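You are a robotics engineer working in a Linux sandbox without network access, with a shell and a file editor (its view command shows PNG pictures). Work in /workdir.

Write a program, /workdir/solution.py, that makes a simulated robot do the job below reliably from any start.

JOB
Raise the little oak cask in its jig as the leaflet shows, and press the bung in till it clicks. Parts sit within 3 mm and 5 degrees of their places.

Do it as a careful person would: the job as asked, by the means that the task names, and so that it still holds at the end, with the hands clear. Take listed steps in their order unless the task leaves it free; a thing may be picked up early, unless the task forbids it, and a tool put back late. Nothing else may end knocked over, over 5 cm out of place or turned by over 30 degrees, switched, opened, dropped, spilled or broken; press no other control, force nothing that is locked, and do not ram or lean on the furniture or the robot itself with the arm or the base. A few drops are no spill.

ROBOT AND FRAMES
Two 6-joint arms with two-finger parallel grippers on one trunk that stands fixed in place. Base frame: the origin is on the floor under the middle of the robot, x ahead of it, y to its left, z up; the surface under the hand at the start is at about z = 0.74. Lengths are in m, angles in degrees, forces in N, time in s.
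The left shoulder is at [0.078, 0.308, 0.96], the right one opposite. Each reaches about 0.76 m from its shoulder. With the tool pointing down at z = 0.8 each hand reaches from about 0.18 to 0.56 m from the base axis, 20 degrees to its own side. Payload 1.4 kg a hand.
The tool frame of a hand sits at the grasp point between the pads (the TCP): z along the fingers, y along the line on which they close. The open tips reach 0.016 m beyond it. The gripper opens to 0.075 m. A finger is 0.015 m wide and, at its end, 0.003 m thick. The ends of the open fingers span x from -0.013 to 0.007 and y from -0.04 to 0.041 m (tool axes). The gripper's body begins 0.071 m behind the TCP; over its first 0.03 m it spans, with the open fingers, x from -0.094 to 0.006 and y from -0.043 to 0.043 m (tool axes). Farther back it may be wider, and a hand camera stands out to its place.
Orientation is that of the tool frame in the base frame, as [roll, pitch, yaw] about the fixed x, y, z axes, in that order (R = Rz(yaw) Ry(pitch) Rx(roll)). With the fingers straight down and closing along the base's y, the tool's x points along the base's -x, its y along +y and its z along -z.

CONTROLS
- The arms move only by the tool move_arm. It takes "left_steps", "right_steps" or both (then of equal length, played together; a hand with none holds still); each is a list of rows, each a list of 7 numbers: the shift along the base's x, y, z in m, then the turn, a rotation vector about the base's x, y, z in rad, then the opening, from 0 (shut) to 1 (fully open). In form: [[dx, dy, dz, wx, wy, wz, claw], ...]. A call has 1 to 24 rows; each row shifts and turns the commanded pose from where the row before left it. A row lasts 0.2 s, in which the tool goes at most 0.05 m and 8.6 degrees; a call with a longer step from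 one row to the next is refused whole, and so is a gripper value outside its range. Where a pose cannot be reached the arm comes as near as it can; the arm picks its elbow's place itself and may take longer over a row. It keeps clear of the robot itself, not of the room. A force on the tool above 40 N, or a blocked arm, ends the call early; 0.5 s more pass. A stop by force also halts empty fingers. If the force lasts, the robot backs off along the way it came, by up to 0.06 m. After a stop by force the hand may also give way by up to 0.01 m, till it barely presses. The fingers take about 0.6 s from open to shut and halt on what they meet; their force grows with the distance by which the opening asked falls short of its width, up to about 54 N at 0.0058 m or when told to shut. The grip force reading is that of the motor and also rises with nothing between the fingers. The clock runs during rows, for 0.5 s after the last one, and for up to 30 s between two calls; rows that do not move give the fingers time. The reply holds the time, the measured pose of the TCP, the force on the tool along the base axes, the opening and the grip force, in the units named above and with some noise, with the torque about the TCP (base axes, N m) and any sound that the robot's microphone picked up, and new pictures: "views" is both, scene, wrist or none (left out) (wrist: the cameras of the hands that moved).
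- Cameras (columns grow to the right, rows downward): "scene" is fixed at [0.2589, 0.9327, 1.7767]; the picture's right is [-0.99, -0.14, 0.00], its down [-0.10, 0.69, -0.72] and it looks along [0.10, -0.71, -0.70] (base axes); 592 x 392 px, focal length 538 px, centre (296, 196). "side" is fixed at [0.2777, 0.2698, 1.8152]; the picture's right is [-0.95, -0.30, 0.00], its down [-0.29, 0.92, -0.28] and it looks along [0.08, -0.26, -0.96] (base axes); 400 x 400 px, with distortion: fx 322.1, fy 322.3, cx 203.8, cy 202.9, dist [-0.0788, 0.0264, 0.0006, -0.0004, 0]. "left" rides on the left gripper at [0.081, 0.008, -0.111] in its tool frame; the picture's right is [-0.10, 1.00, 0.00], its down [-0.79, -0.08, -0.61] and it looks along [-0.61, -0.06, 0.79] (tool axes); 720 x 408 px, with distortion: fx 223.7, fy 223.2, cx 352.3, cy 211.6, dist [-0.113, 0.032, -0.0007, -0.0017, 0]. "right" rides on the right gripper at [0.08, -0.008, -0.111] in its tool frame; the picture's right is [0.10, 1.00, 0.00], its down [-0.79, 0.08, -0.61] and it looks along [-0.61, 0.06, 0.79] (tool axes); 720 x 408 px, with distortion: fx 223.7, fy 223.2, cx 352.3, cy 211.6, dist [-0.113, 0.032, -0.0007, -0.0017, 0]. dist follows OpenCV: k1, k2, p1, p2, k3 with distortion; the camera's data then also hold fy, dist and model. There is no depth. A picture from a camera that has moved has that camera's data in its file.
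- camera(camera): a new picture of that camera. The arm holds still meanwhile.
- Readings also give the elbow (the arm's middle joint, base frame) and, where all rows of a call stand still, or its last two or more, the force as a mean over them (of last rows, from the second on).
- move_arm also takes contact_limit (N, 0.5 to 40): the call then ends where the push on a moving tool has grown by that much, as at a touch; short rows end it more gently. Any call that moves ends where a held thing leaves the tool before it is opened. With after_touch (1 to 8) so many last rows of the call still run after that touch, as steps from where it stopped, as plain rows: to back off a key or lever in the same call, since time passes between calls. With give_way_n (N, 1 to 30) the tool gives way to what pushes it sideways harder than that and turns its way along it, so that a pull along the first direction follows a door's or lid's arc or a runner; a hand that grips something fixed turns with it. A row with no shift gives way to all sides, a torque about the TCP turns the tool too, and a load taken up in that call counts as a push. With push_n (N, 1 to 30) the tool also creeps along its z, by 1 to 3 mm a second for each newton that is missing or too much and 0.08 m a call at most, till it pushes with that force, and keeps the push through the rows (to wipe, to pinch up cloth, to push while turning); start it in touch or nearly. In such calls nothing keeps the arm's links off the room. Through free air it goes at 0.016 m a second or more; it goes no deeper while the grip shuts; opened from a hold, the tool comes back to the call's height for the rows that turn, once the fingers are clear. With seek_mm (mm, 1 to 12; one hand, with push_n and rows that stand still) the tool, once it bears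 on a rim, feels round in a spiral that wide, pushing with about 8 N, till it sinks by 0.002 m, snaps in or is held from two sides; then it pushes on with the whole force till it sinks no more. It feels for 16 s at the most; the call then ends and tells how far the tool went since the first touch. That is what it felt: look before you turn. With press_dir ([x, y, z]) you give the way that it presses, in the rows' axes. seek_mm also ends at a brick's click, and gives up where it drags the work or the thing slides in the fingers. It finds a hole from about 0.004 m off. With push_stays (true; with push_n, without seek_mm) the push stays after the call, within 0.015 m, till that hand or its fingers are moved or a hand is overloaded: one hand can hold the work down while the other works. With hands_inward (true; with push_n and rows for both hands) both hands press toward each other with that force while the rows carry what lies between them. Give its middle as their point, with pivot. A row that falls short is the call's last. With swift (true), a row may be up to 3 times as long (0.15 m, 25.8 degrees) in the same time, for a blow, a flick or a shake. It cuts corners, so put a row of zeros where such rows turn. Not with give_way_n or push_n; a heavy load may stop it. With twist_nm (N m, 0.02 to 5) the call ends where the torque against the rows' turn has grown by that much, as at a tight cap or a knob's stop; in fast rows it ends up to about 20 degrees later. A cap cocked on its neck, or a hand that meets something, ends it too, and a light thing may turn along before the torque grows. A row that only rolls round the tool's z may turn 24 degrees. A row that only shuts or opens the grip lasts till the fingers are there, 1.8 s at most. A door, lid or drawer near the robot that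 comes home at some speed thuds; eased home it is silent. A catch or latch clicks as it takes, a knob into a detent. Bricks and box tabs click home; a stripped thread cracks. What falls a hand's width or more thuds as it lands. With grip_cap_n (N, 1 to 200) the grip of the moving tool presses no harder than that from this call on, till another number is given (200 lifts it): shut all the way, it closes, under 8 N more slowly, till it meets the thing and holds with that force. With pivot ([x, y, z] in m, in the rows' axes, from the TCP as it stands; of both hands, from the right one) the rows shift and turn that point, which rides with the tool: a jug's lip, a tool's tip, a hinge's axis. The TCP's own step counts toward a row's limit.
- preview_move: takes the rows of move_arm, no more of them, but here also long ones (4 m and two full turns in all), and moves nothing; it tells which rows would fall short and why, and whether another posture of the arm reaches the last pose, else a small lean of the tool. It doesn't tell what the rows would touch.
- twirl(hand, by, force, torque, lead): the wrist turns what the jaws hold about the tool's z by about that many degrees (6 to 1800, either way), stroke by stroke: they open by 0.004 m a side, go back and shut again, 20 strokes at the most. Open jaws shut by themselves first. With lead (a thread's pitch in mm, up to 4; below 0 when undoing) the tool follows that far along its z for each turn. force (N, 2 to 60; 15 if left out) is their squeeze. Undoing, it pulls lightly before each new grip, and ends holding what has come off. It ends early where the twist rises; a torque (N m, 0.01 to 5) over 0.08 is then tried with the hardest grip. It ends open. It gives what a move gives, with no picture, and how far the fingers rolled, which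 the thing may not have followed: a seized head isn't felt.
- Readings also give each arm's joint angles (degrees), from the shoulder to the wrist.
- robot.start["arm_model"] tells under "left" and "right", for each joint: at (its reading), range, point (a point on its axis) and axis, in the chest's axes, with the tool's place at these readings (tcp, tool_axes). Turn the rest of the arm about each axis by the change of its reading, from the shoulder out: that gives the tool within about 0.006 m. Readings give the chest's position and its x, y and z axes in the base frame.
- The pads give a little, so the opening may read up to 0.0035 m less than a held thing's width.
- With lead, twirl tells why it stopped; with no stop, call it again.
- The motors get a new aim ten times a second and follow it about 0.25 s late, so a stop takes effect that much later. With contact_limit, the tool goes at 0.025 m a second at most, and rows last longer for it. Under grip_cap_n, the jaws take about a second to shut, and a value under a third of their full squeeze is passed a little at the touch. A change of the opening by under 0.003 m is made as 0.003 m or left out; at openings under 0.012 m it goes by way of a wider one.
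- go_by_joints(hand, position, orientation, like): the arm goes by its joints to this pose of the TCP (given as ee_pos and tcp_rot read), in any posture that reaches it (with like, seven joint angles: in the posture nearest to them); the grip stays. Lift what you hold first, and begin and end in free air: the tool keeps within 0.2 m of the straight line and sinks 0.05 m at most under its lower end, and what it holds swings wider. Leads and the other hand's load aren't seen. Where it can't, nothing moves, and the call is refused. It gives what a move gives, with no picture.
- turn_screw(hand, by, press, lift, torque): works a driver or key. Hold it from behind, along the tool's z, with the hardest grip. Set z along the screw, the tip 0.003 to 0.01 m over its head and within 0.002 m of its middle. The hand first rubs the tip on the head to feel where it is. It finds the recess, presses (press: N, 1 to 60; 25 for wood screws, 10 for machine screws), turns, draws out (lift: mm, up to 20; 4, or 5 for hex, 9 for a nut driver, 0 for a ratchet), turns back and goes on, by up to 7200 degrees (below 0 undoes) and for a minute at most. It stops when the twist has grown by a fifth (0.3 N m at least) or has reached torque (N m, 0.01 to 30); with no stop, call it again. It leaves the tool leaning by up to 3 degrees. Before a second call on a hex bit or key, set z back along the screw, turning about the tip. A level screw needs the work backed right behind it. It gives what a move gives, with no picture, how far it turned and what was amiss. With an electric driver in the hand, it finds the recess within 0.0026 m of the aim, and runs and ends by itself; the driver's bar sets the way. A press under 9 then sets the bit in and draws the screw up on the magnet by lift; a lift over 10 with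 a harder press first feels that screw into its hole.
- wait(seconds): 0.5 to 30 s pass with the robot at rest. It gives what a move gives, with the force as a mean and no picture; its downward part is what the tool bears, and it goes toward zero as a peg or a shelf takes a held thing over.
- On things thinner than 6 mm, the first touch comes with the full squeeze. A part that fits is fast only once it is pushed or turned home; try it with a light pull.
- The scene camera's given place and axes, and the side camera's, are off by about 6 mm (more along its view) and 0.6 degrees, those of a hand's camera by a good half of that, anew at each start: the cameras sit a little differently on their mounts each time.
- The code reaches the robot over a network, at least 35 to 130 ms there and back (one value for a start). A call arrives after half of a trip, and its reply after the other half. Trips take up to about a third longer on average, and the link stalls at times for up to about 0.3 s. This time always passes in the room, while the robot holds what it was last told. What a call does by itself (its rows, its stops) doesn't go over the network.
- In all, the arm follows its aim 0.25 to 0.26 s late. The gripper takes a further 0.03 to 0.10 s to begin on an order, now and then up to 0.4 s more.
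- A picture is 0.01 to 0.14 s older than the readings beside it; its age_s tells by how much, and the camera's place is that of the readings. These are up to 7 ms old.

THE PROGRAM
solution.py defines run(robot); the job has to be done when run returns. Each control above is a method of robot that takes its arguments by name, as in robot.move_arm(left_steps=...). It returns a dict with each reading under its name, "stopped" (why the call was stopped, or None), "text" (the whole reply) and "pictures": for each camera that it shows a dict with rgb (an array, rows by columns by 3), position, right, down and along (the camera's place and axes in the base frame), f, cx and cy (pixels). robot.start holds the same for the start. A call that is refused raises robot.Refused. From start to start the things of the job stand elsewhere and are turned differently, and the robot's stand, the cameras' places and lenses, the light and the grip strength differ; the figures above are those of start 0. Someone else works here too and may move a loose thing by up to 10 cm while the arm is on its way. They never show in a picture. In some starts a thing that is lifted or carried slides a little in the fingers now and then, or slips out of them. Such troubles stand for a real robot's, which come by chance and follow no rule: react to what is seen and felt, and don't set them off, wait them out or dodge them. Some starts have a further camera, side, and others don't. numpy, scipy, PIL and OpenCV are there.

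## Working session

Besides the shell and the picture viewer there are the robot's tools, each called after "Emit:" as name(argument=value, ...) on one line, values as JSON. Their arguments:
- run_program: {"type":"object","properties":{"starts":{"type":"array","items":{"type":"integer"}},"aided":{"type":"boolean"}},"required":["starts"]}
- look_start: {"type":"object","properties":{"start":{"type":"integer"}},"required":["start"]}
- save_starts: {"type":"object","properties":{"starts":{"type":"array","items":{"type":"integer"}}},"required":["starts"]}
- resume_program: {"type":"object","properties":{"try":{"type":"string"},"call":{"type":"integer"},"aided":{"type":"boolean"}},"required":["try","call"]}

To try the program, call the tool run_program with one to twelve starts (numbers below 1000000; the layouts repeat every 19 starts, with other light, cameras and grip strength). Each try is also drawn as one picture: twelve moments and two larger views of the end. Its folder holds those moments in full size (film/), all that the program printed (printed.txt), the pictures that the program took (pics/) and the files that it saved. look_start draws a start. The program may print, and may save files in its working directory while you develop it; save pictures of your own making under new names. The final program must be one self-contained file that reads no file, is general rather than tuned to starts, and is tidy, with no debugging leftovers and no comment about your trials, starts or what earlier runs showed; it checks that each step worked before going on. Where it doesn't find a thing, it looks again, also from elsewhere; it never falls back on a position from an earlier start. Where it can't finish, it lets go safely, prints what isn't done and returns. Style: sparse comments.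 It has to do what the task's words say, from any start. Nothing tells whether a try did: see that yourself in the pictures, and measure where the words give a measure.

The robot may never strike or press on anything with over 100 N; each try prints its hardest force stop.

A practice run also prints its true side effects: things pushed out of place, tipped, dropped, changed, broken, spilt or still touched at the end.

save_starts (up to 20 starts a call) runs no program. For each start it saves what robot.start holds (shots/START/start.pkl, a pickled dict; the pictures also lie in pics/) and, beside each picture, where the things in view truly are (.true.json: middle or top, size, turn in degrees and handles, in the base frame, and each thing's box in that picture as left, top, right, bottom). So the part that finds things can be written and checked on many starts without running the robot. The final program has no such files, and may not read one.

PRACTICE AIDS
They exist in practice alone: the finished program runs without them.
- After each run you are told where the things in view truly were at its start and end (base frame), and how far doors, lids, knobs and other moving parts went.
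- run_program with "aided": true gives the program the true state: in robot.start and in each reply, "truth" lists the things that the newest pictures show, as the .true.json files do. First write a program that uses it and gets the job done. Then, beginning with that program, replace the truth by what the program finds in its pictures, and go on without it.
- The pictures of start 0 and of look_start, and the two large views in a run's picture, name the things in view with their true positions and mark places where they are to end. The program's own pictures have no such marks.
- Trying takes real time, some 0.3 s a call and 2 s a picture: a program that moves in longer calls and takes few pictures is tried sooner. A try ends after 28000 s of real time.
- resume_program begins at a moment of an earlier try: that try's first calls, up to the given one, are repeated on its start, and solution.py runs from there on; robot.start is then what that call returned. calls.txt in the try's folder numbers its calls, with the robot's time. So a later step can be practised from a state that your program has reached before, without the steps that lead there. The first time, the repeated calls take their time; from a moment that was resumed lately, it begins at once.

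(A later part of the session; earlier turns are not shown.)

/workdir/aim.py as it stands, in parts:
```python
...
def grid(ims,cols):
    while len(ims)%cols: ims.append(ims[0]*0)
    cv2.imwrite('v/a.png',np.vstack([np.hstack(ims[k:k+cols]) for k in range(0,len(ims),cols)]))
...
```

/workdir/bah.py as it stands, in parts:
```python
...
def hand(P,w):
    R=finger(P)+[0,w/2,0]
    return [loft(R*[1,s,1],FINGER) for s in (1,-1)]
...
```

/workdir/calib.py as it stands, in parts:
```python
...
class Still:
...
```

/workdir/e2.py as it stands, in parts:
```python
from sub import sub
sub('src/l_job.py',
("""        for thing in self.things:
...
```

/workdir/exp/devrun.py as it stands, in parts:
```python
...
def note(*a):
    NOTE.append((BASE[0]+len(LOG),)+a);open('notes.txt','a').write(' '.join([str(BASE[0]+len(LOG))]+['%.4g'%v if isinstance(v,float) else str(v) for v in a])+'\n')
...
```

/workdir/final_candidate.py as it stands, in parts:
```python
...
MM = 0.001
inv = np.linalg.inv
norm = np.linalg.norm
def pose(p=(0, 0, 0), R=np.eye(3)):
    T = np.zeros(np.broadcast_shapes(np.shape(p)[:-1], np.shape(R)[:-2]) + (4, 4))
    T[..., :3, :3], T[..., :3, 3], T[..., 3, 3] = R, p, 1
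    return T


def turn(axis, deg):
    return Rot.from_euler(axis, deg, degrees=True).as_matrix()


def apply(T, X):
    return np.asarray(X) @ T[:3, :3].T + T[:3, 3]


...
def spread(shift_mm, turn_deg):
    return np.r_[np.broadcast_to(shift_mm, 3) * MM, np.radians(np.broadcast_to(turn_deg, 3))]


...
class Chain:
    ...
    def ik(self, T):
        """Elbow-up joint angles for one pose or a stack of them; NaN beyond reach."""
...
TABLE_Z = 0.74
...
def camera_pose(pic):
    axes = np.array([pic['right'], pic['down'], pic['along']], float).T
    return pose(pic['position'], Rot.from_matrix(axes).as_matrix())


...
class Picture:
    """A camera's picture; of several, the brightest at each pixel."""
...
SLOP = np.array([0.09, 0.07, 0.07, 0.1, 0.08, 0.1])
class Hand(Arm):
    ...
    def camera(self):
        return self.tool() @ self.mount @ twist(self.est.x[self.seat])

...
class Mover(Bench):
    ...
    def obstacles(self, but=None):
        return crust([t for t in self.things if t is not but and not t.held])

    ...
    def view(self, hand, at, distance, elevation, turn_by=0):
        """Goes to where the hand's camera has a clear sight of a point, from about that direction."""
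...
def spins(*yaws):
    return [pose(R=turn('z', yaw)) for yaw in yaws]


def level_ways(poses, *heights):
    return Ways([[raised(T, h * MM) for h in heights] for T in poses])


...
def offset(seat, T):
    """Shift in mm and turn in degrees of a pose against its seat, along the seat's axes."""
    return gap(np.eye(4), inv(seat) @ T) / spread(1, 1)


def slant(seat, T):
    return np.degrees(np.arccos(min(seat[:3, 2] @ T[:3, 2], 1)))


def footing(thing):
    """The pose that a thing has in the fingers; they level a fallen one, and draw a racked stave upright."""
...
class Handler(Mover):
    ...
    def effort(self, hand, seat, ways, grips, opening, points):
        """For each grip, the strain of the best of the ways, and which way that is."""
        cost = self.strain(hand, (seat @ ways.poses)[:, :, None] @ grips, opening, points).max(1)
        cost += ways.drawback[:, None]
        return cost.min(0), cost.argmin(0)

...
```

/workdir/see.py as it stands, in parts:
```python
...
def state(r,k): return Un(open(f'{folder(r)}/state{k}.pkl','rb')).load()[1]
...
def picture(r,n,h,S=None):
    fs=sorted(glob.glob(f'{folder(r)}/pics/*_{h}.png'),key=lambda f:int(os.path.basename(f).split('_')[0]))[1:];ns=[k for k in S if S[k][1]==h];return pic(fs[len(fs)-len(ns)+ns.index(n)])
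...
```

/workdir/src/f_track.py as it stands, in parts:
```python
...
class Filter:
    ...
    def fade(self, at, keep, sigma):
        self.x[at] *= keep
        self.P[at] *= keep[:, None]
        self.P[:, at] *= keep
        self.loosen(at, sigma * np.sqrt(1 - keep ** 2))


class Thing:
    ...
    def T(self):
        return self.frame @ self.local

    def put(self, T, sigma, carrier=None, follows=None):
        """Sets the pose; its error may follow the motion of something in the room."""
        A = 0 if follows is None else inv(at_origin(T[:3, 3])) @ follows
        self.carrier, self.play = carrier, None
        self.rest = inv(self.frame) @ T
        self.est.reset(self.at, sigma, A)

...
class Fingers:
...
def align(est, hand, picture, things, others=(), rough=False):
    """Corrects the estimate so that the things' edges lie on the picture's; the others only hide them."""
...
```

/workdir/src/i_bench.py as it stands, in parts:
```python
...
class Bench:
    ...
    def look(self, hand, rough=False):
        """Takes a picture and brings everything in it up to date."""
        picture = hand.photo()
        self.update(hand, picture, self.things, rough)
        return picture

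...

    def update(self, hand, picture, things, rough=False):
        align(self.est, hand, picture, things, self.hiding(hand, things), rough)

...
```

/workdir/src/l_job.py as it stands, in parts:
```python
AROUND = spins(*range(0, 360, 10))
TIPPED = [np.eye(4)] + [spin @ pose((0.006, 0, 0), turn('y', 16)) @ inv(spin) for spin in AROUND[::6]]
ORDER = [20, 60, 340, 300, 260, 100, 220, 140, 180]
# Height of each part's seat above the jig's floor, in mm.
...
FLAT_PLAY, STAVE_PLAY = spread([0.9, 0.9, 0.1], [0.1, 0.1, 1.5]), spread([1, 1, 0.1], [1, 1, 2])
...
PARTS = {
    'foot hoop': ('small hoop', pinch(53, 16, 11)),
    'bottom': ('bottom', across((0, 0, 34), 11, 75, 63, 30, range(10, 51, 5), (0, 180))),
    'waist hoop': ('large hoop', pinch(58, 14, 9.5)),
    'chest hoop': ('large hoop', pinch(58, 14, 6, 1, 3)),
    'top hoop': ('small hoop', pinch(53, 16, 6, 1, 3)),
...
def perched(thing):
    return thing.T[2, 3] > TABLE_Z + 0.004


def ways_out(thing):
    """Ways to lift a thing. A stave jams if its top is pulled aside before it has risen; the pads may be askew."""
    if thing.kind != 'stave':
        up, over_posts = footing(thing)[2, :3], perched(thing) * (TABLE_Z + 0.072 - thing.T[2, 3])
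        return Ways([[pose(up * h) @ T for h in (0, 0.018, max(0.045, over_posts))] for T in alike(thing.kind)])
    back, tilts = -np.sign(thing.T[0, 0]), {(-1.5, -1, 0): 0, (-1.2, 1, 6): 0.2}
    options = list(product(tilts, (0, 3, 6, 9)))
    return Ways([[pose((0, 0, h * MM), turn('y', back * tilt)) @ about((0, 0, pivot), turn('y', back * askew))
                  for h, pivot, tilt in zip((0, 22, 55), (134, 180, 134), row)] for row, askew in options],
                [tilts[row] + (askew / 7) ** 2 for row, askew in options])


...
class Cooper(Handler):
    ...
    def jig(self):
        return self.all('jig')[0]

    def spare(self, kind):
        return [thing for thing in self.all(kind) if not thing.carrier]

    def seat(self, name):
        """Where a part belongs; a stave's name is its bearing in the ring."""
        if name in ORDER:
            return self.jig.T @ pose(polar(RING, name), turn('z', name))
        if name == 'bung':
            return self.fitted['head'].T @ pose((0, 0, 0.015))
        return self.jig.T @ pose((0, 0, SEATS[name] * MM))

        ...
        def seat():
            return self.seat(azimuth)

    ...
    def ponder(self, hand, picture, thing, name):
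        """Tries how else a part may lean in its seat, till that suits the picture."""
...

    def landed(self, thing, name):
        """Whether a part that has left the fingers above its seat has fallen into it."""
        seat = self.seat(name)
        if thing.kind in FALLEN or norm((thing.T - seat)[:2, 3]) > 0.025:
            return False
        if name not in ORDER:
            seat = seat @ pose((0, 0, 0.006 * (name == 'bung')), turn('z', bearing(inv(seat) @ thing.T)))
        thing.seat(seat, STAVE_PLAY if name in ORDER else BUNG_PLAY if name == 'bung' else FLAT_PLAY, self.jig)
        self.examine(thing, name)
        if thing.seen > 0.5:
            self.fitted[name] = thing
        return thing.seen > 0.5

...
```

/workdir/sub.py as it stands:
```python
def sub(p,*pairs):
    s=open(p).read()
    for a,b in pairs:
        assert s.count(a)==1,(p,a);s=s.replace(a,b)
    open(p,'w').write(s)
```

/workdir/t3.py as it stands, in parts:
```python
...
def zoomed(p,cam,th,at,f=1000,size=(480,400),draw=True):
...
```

View /workdir/v/a.png

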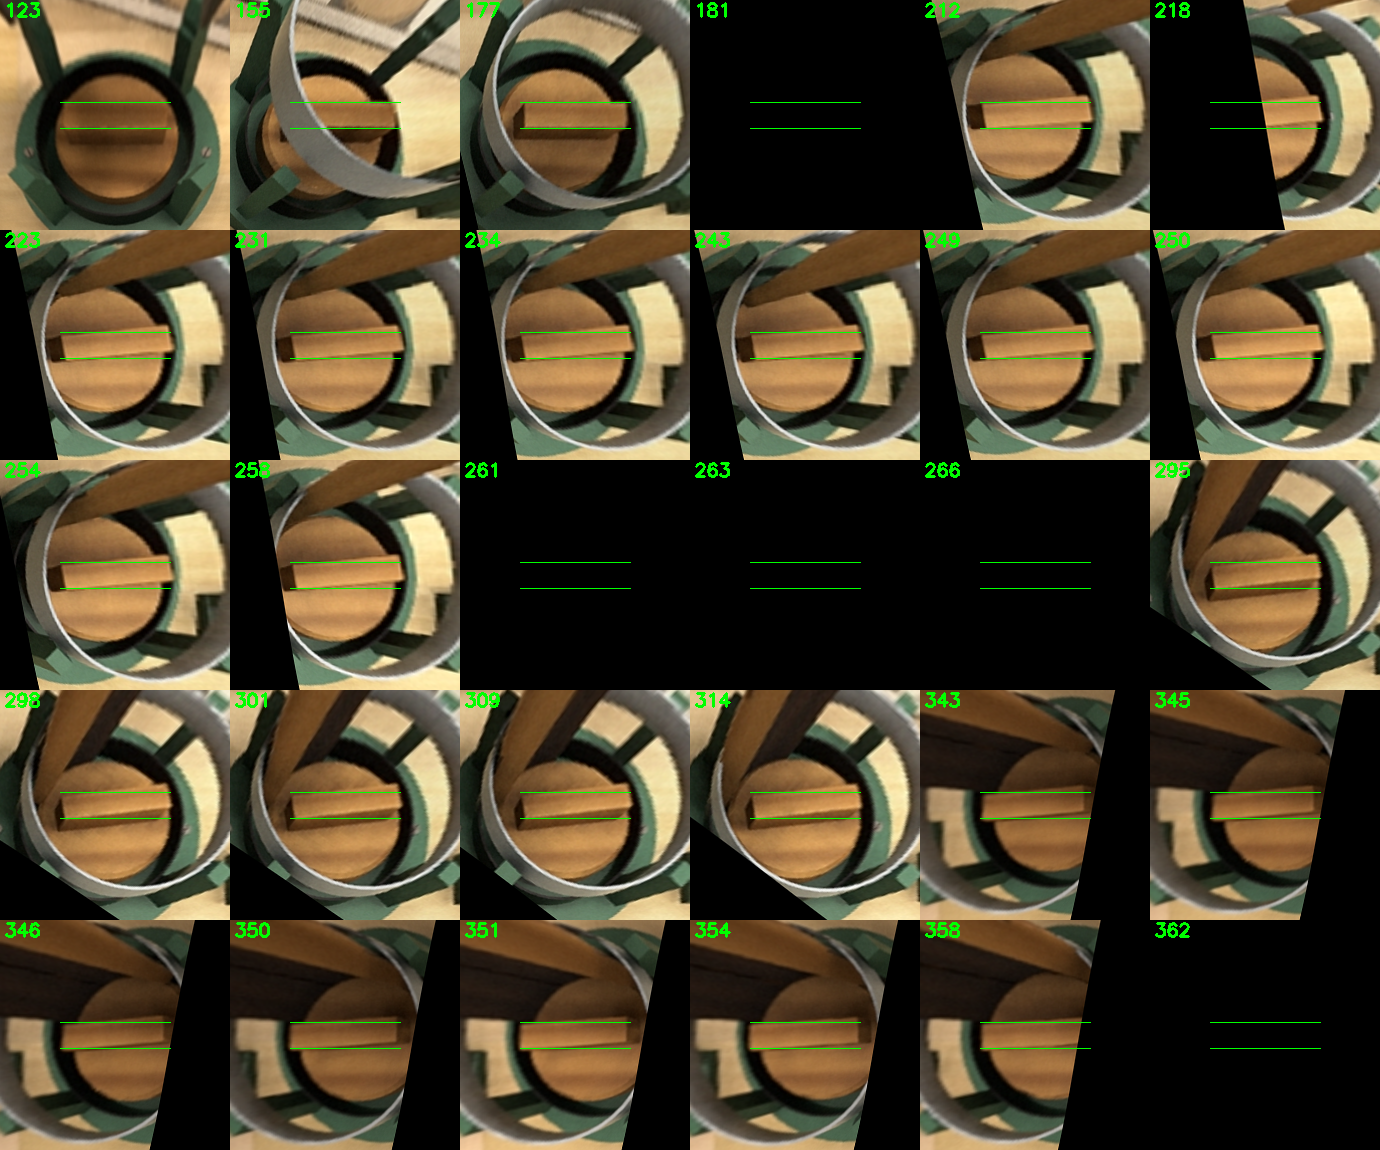

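```bash
cd /workdir && cp -r src src_old15
cat > e3.py <<'EOF'
from sub import sub
sub('src/l_job.py',
("""ORDER = [20,""","""# How a part may be caught on the staves' tops: its middle's distance from their axis and its height, and its tilt.
OVERHANGS = {'hoop': [(8, 126, 26), (12, 124, 37), (19, 122, 47), (28, 117, 58), (36, 110, 66), (44, 101, 76)],
             'head': [(12, 143, -12), (22, 145, -15), (32, 147, 0), (42, 147, 0)]}
ORDER = [20,"""),
("""        up, over_posts = footing(thing)[2, :3], perched(thing) * (TABLE_Z + 0.072 - thing.T[2, 3])
""","""        up = footing(thing)[2, :3] if thing.T[2, 2] > 0.85 else np.array([0, 0, 1])
        over_posts = perched(thing) * (TABLE_Z + 0.072 - thing.T[2, 3])
"""),
("""    def landed(self, thing, name):
""","""    def overhangs(self, hand, thing, name):
        \"\"\"Whether a part that has left the fingers near the cask has been caught on the staves' tops.\"\"\"
        if name not in ('chest hoop', 'top hoop', 'head') or norm((thing.T - self.jig.T)[:2, 3]) > 0.13:
            return False
        x, y = (thing.home - self.jig.T)[:2, 3]
        sides = spins(*np.degrees(np.arctan2(y, x)) + np.arange(-60, 61, 20))
        guesses = [self.jig.T @ side @ pose((out * MM, 0, up * MM), turn('y', tilt)) @ pose((0, 0, -0.007))
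                   for side, (out, up, tilt) in product(sides, OVERHANGS[name[-4:]])]
        thing.put(self.seat(name), FLAT_PLAY)
        for turn_by in 0, 30:
            self.view(hand, apply(self.jig.T, (0, 0, 0.12)), 0.25, 60, turn_by)
            self.choose(hand, self.look(hand), thing, spread(4, [6, 6, 0]), guesses)
            note('overhang', thing.seen, thing.shown, offset(self.seat(name), thing.T)[:3], slant(self.jig.T, thing.T))
            if thing.seen > 0.7:
                return norm((thing.T - self.seat(name))[:2, 3]) > 0.008 or slant(self.jig.T, thing.T) > 12
        return False

    def landed(self, thing, name):
"""))
sub('src/i_bench.py',
("""    def update(self, hand, picture, things, rough=False):
""","""    def choose(self, hand, picture, thing, sigma, guesses):
        \"\"\"Takes the guess at a thing's pose that explains the most of the picture.\"\"\"
        x, P, outcomes = self.est.x, self.est.P, []
        for guess in guesses:
            self.est.x, self.est.P = x.copy(), P.copy()
            thing.put(guess, sigma)
            self.update(hand, picture, [thing], rough=True)
            outcomes.append((thing.shown * (thing.seen - 0.4), self.est.x, self.est.P, copy(thing)))
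        _, self.est.x, self.est.P, best = max(outcomes, key=lambda outcome: outcome[0])
        vars(thing).update(vars(best))

    def update(self, hand, picture, things, rough=False):
"""))
EOF
python3 e3.py; cat > t69.py <<'EOF'
from see import *
import builtins,time;builtins.note=lambda *a:None
np.set_printoptions(precision=1,suppress=True,linewidth=220)
ims=[]
for n in sys.argv[1:]:
    job=state('045_start114',14);est=job.est;hand=job.right;th=job.spare('large hoop')[0];th.home=th.T
    f=glob.glob(f'runs/046_start133/pics/{n}_*.png')[0]
    p=pic(f);pc=Picture(p);hand.q=hand.motor=hand.chain.ik(camera_pose(p)@inv(hand.mount));hand.width=.02
    th.seat(job.seat('chest hoop'),FLAT_PLAY,job.jig)
    for _ in range(2): est.fade(hand.slop,np.zeros(6),SLOP*4);align(est,hand,pc,[t for t in job.things if t is not th],[Fingers(hand)],True)
    x,P=est.x.copy(),est.P.copy();job.update(hand,pc,job.things);s0=th.seen,th.shown;job.ponder(hand,pc,th,'chest hoop')
    print(n,'seat',s0,'ponder',round(th.seen,2),th.shown,offset(job.seat('chest hoop'),th.T));est.x,est.P=x,P
    x_,y_=(th.home-job.jig.T)[:2,3];sides=spins(*np.degrees(np.arctan2(y_,x_))+np.arange(-60,61,20))
    g=[job.jig.T@side@pose((o*MM,0,u*MM),turn('y',t))@pose((0,0,-.007)) for side,(o,u,t) in product(sides,OVERHANGS['hoop'])]
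    t0=time.time();job.choose(hand,pc,th,spread(4,[6,6,0]),g)
    print('   choose',round(th.seen,2),th.shown,apply(th.T,(0,0,.007))*1000,slant(job.jig.T,th.T),round(time.time()-t0,1),'s')
    for h in job.left,job.right:
        hold=PARTS['chest hoop'][1];w=ways_out(th);tk=job.effort(h,th.T,w,hold.grips,hold.opening,job.obstacles(th))[0]
        pl=job.effort(h,job.seat('chest hoop'),level_ways(AROUND,47,61,75),hold.grips,hold.opening,job.obstacles(th))[0];print('  ',h.name,tk,pl)
    ims.append(zoomed(p,hand.camera(),[Still(t.mesh,t.T) for t in job.things],job.jig.T[:3,3]+(0,0,.1),400,(330,330)))
grid(ims,3)
EOF
export OMP_NUM_THREADS=1; python3 t69.py 753 755 757
```

```text
753 seat (np.float64(0.17684879762632005), 106) ponder 0.18 106 [-0.3  0.1 -0.   0.  -0.  -0. ]
   choose 0.9 227 [537.  -85.8 860.1] 67.5778171743998 6.9 s
   left [inf inf inf inf inf inf inf inf inf inf inf inf inf inf inf inf inf inf] [inf inf inf inf inf 0.6 0.  0.  0.  inf inf inf inf inf 0.6 0.  0.  0. ]
   right [0.2 0.1 0.1 0.1 0.1 0.1 0.1 0.  0.  0.1 0.1 0.1 0.1 0.1 0.  0.  0.  0. ] [inf inf 0.3 0.  0.  0.  0.  0.  0.  inf inf 0.4 0.  0.  0.  0.  0.  0. ]
regained large hoop 0.14293741321364717 0.9156427031855644 [ -1.8  -0.9 -70.6   1.7  -4.9  -0. ]
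755 seat (np.float64(0.14293741321364717), 70) ponder 0.92 48 [ -2.1  -0.8 -45.6   1.7  -4.9   0. ]
   choose 0.93 218 [535.9 -88.4 861.1] 67.468313066267 5.2 s
   left [inf inf inf inf inf inf inf inf inf inf inf inf inf inf inf inf inf inf] [inf inf inf inf inf 0.6 0.  0.  0.  inf inf inf inf inf 0.6 0.  0.  0. ]
   right [0.1 0.1 0.1 0.1 0.1 0.1 0.  0.  0.  0.1 0.1 0.1 0.1 0.1 0.  0.  0.  0. ] [inf inf 0.3 0.  0.  0.  0.  0.  0.  inf inf 0.4 0.  0.  0.  0.  0.  0. ]
757 seat (np.float64(0.15024831050163392), 176) ponder 0.15 176 [ 0.   0.2 -0.  -0.   0.   0.1]
   choose 0.97 242 [537.3 -85.6 859.7] 67.37425044296975 7.7 s
   left [inf inf inf inf inf inf inf inf inf inf inf inf inf inf inf inf inf inf] [inf inf inf inf inf 0.6 0.  0.  0.  inf inf inf inf inf 0.6 0.  0.  0. ]
   right [0.2 0.1 0.1 0.1 0.1 0.1 0.1 0.  0.  0.1 0.1 0.1 0.1 0.1 0.  0.  0.  0. ] [inf inf 0.3 0.  0.  0.  0.  0.  0.  inf inf 0.4 0.  0.  0.  0.  0.  0. ]
```

```bash
cd /workdir && ls && wc -l src/*
```

```text
aim.py
aims.py
ba.py
ba0.py
ba1.pkl
ba1.py
ba2.pkl
ba2.py
bah.pkl
bah.py
base.py
bias.py
c1.txt
c2.txt
cal2.py
cal_1.pkl
cal_12.pkl
cal_14.pkl
cal_2.pkl
cal_3.pkl
cal_9.pkl
calib.py
calib0.py
colour.pkl
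d2.py
d3.py
d4.py
d5.py
d6.py
d7.pkl
d7.py
d8.py
dev.py
dyn.pkl
dyn.py
e1.py
e2.py
e3.py
exp
fake.py
final.py
final_candidate.py
final_v2.py
final_v3.py
fit.py
fit1.py
fit2.py
fit3.py
geo.py
go.sh
lib.py
mk.py
mon.sh
mon.txt
mont.py
pics
plot.py
poses.pkl
press.py
rect.py
ring.py
runs
see.py
shots
shots.py
showv.py
slips.py
solution.py
src
src_old1
src_old10
src_old11
src_old12
src_old13
src_old14
src_old15
src_old2
src_old3
src_old4
src_old5
src_old6
src_old7
src_old8
src_old9
start0
sub.py
t1.py
t10.py
t11.py
t12.py
t13.py
t14.py
t15.py
t16.pkl
t16.py
t17.py
t18.py
t19.py
t2.py
t20.py
t21.py
t22.pkl
t22.py
t23.py
t24.py
t25.py
t26.py
t27.py
t28.py
t29.py
t3.py
t30.py
t31.py
t32.py
t33.py
t34.py
t35.py
t36.py
t37.py
t38.py
t39.py
t4.py
t40.py
t41.py
t42.py
t43.py
t44.py
t45.py
t46.py
t47.py
t48.py
t49.py
t5.py
t50.py
t51.py
t52.py
t53.py
t54.py
t55.py
t56.py
t57.py
t58.py
t59.py
t6.py
t60.py
t61.py
t62.py
t63.py
t64.py
t65.py
t66.py
t67.py
t68.py
t69.py
t7.py
t8.py
t9.py
tapstat.py
tr.py
v
v3.pkl
vis.py
world.py
z2.py
zoom.py
zv.py
    72 src/a_math.py
    67 src/b_chain.py
   141 src/c_arm.py
   237 src/d_mesh.py
    80 src/e_kit.py
   198 src/f_track.py
   117 src/g_hand.py
    52 src/h_room.py
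   175 src/i_bench.py
   149 src/j_move.py
   180 src/k_grip.py
   654 src/l_job.py
    10 src/z_run.py
  2132 total
```

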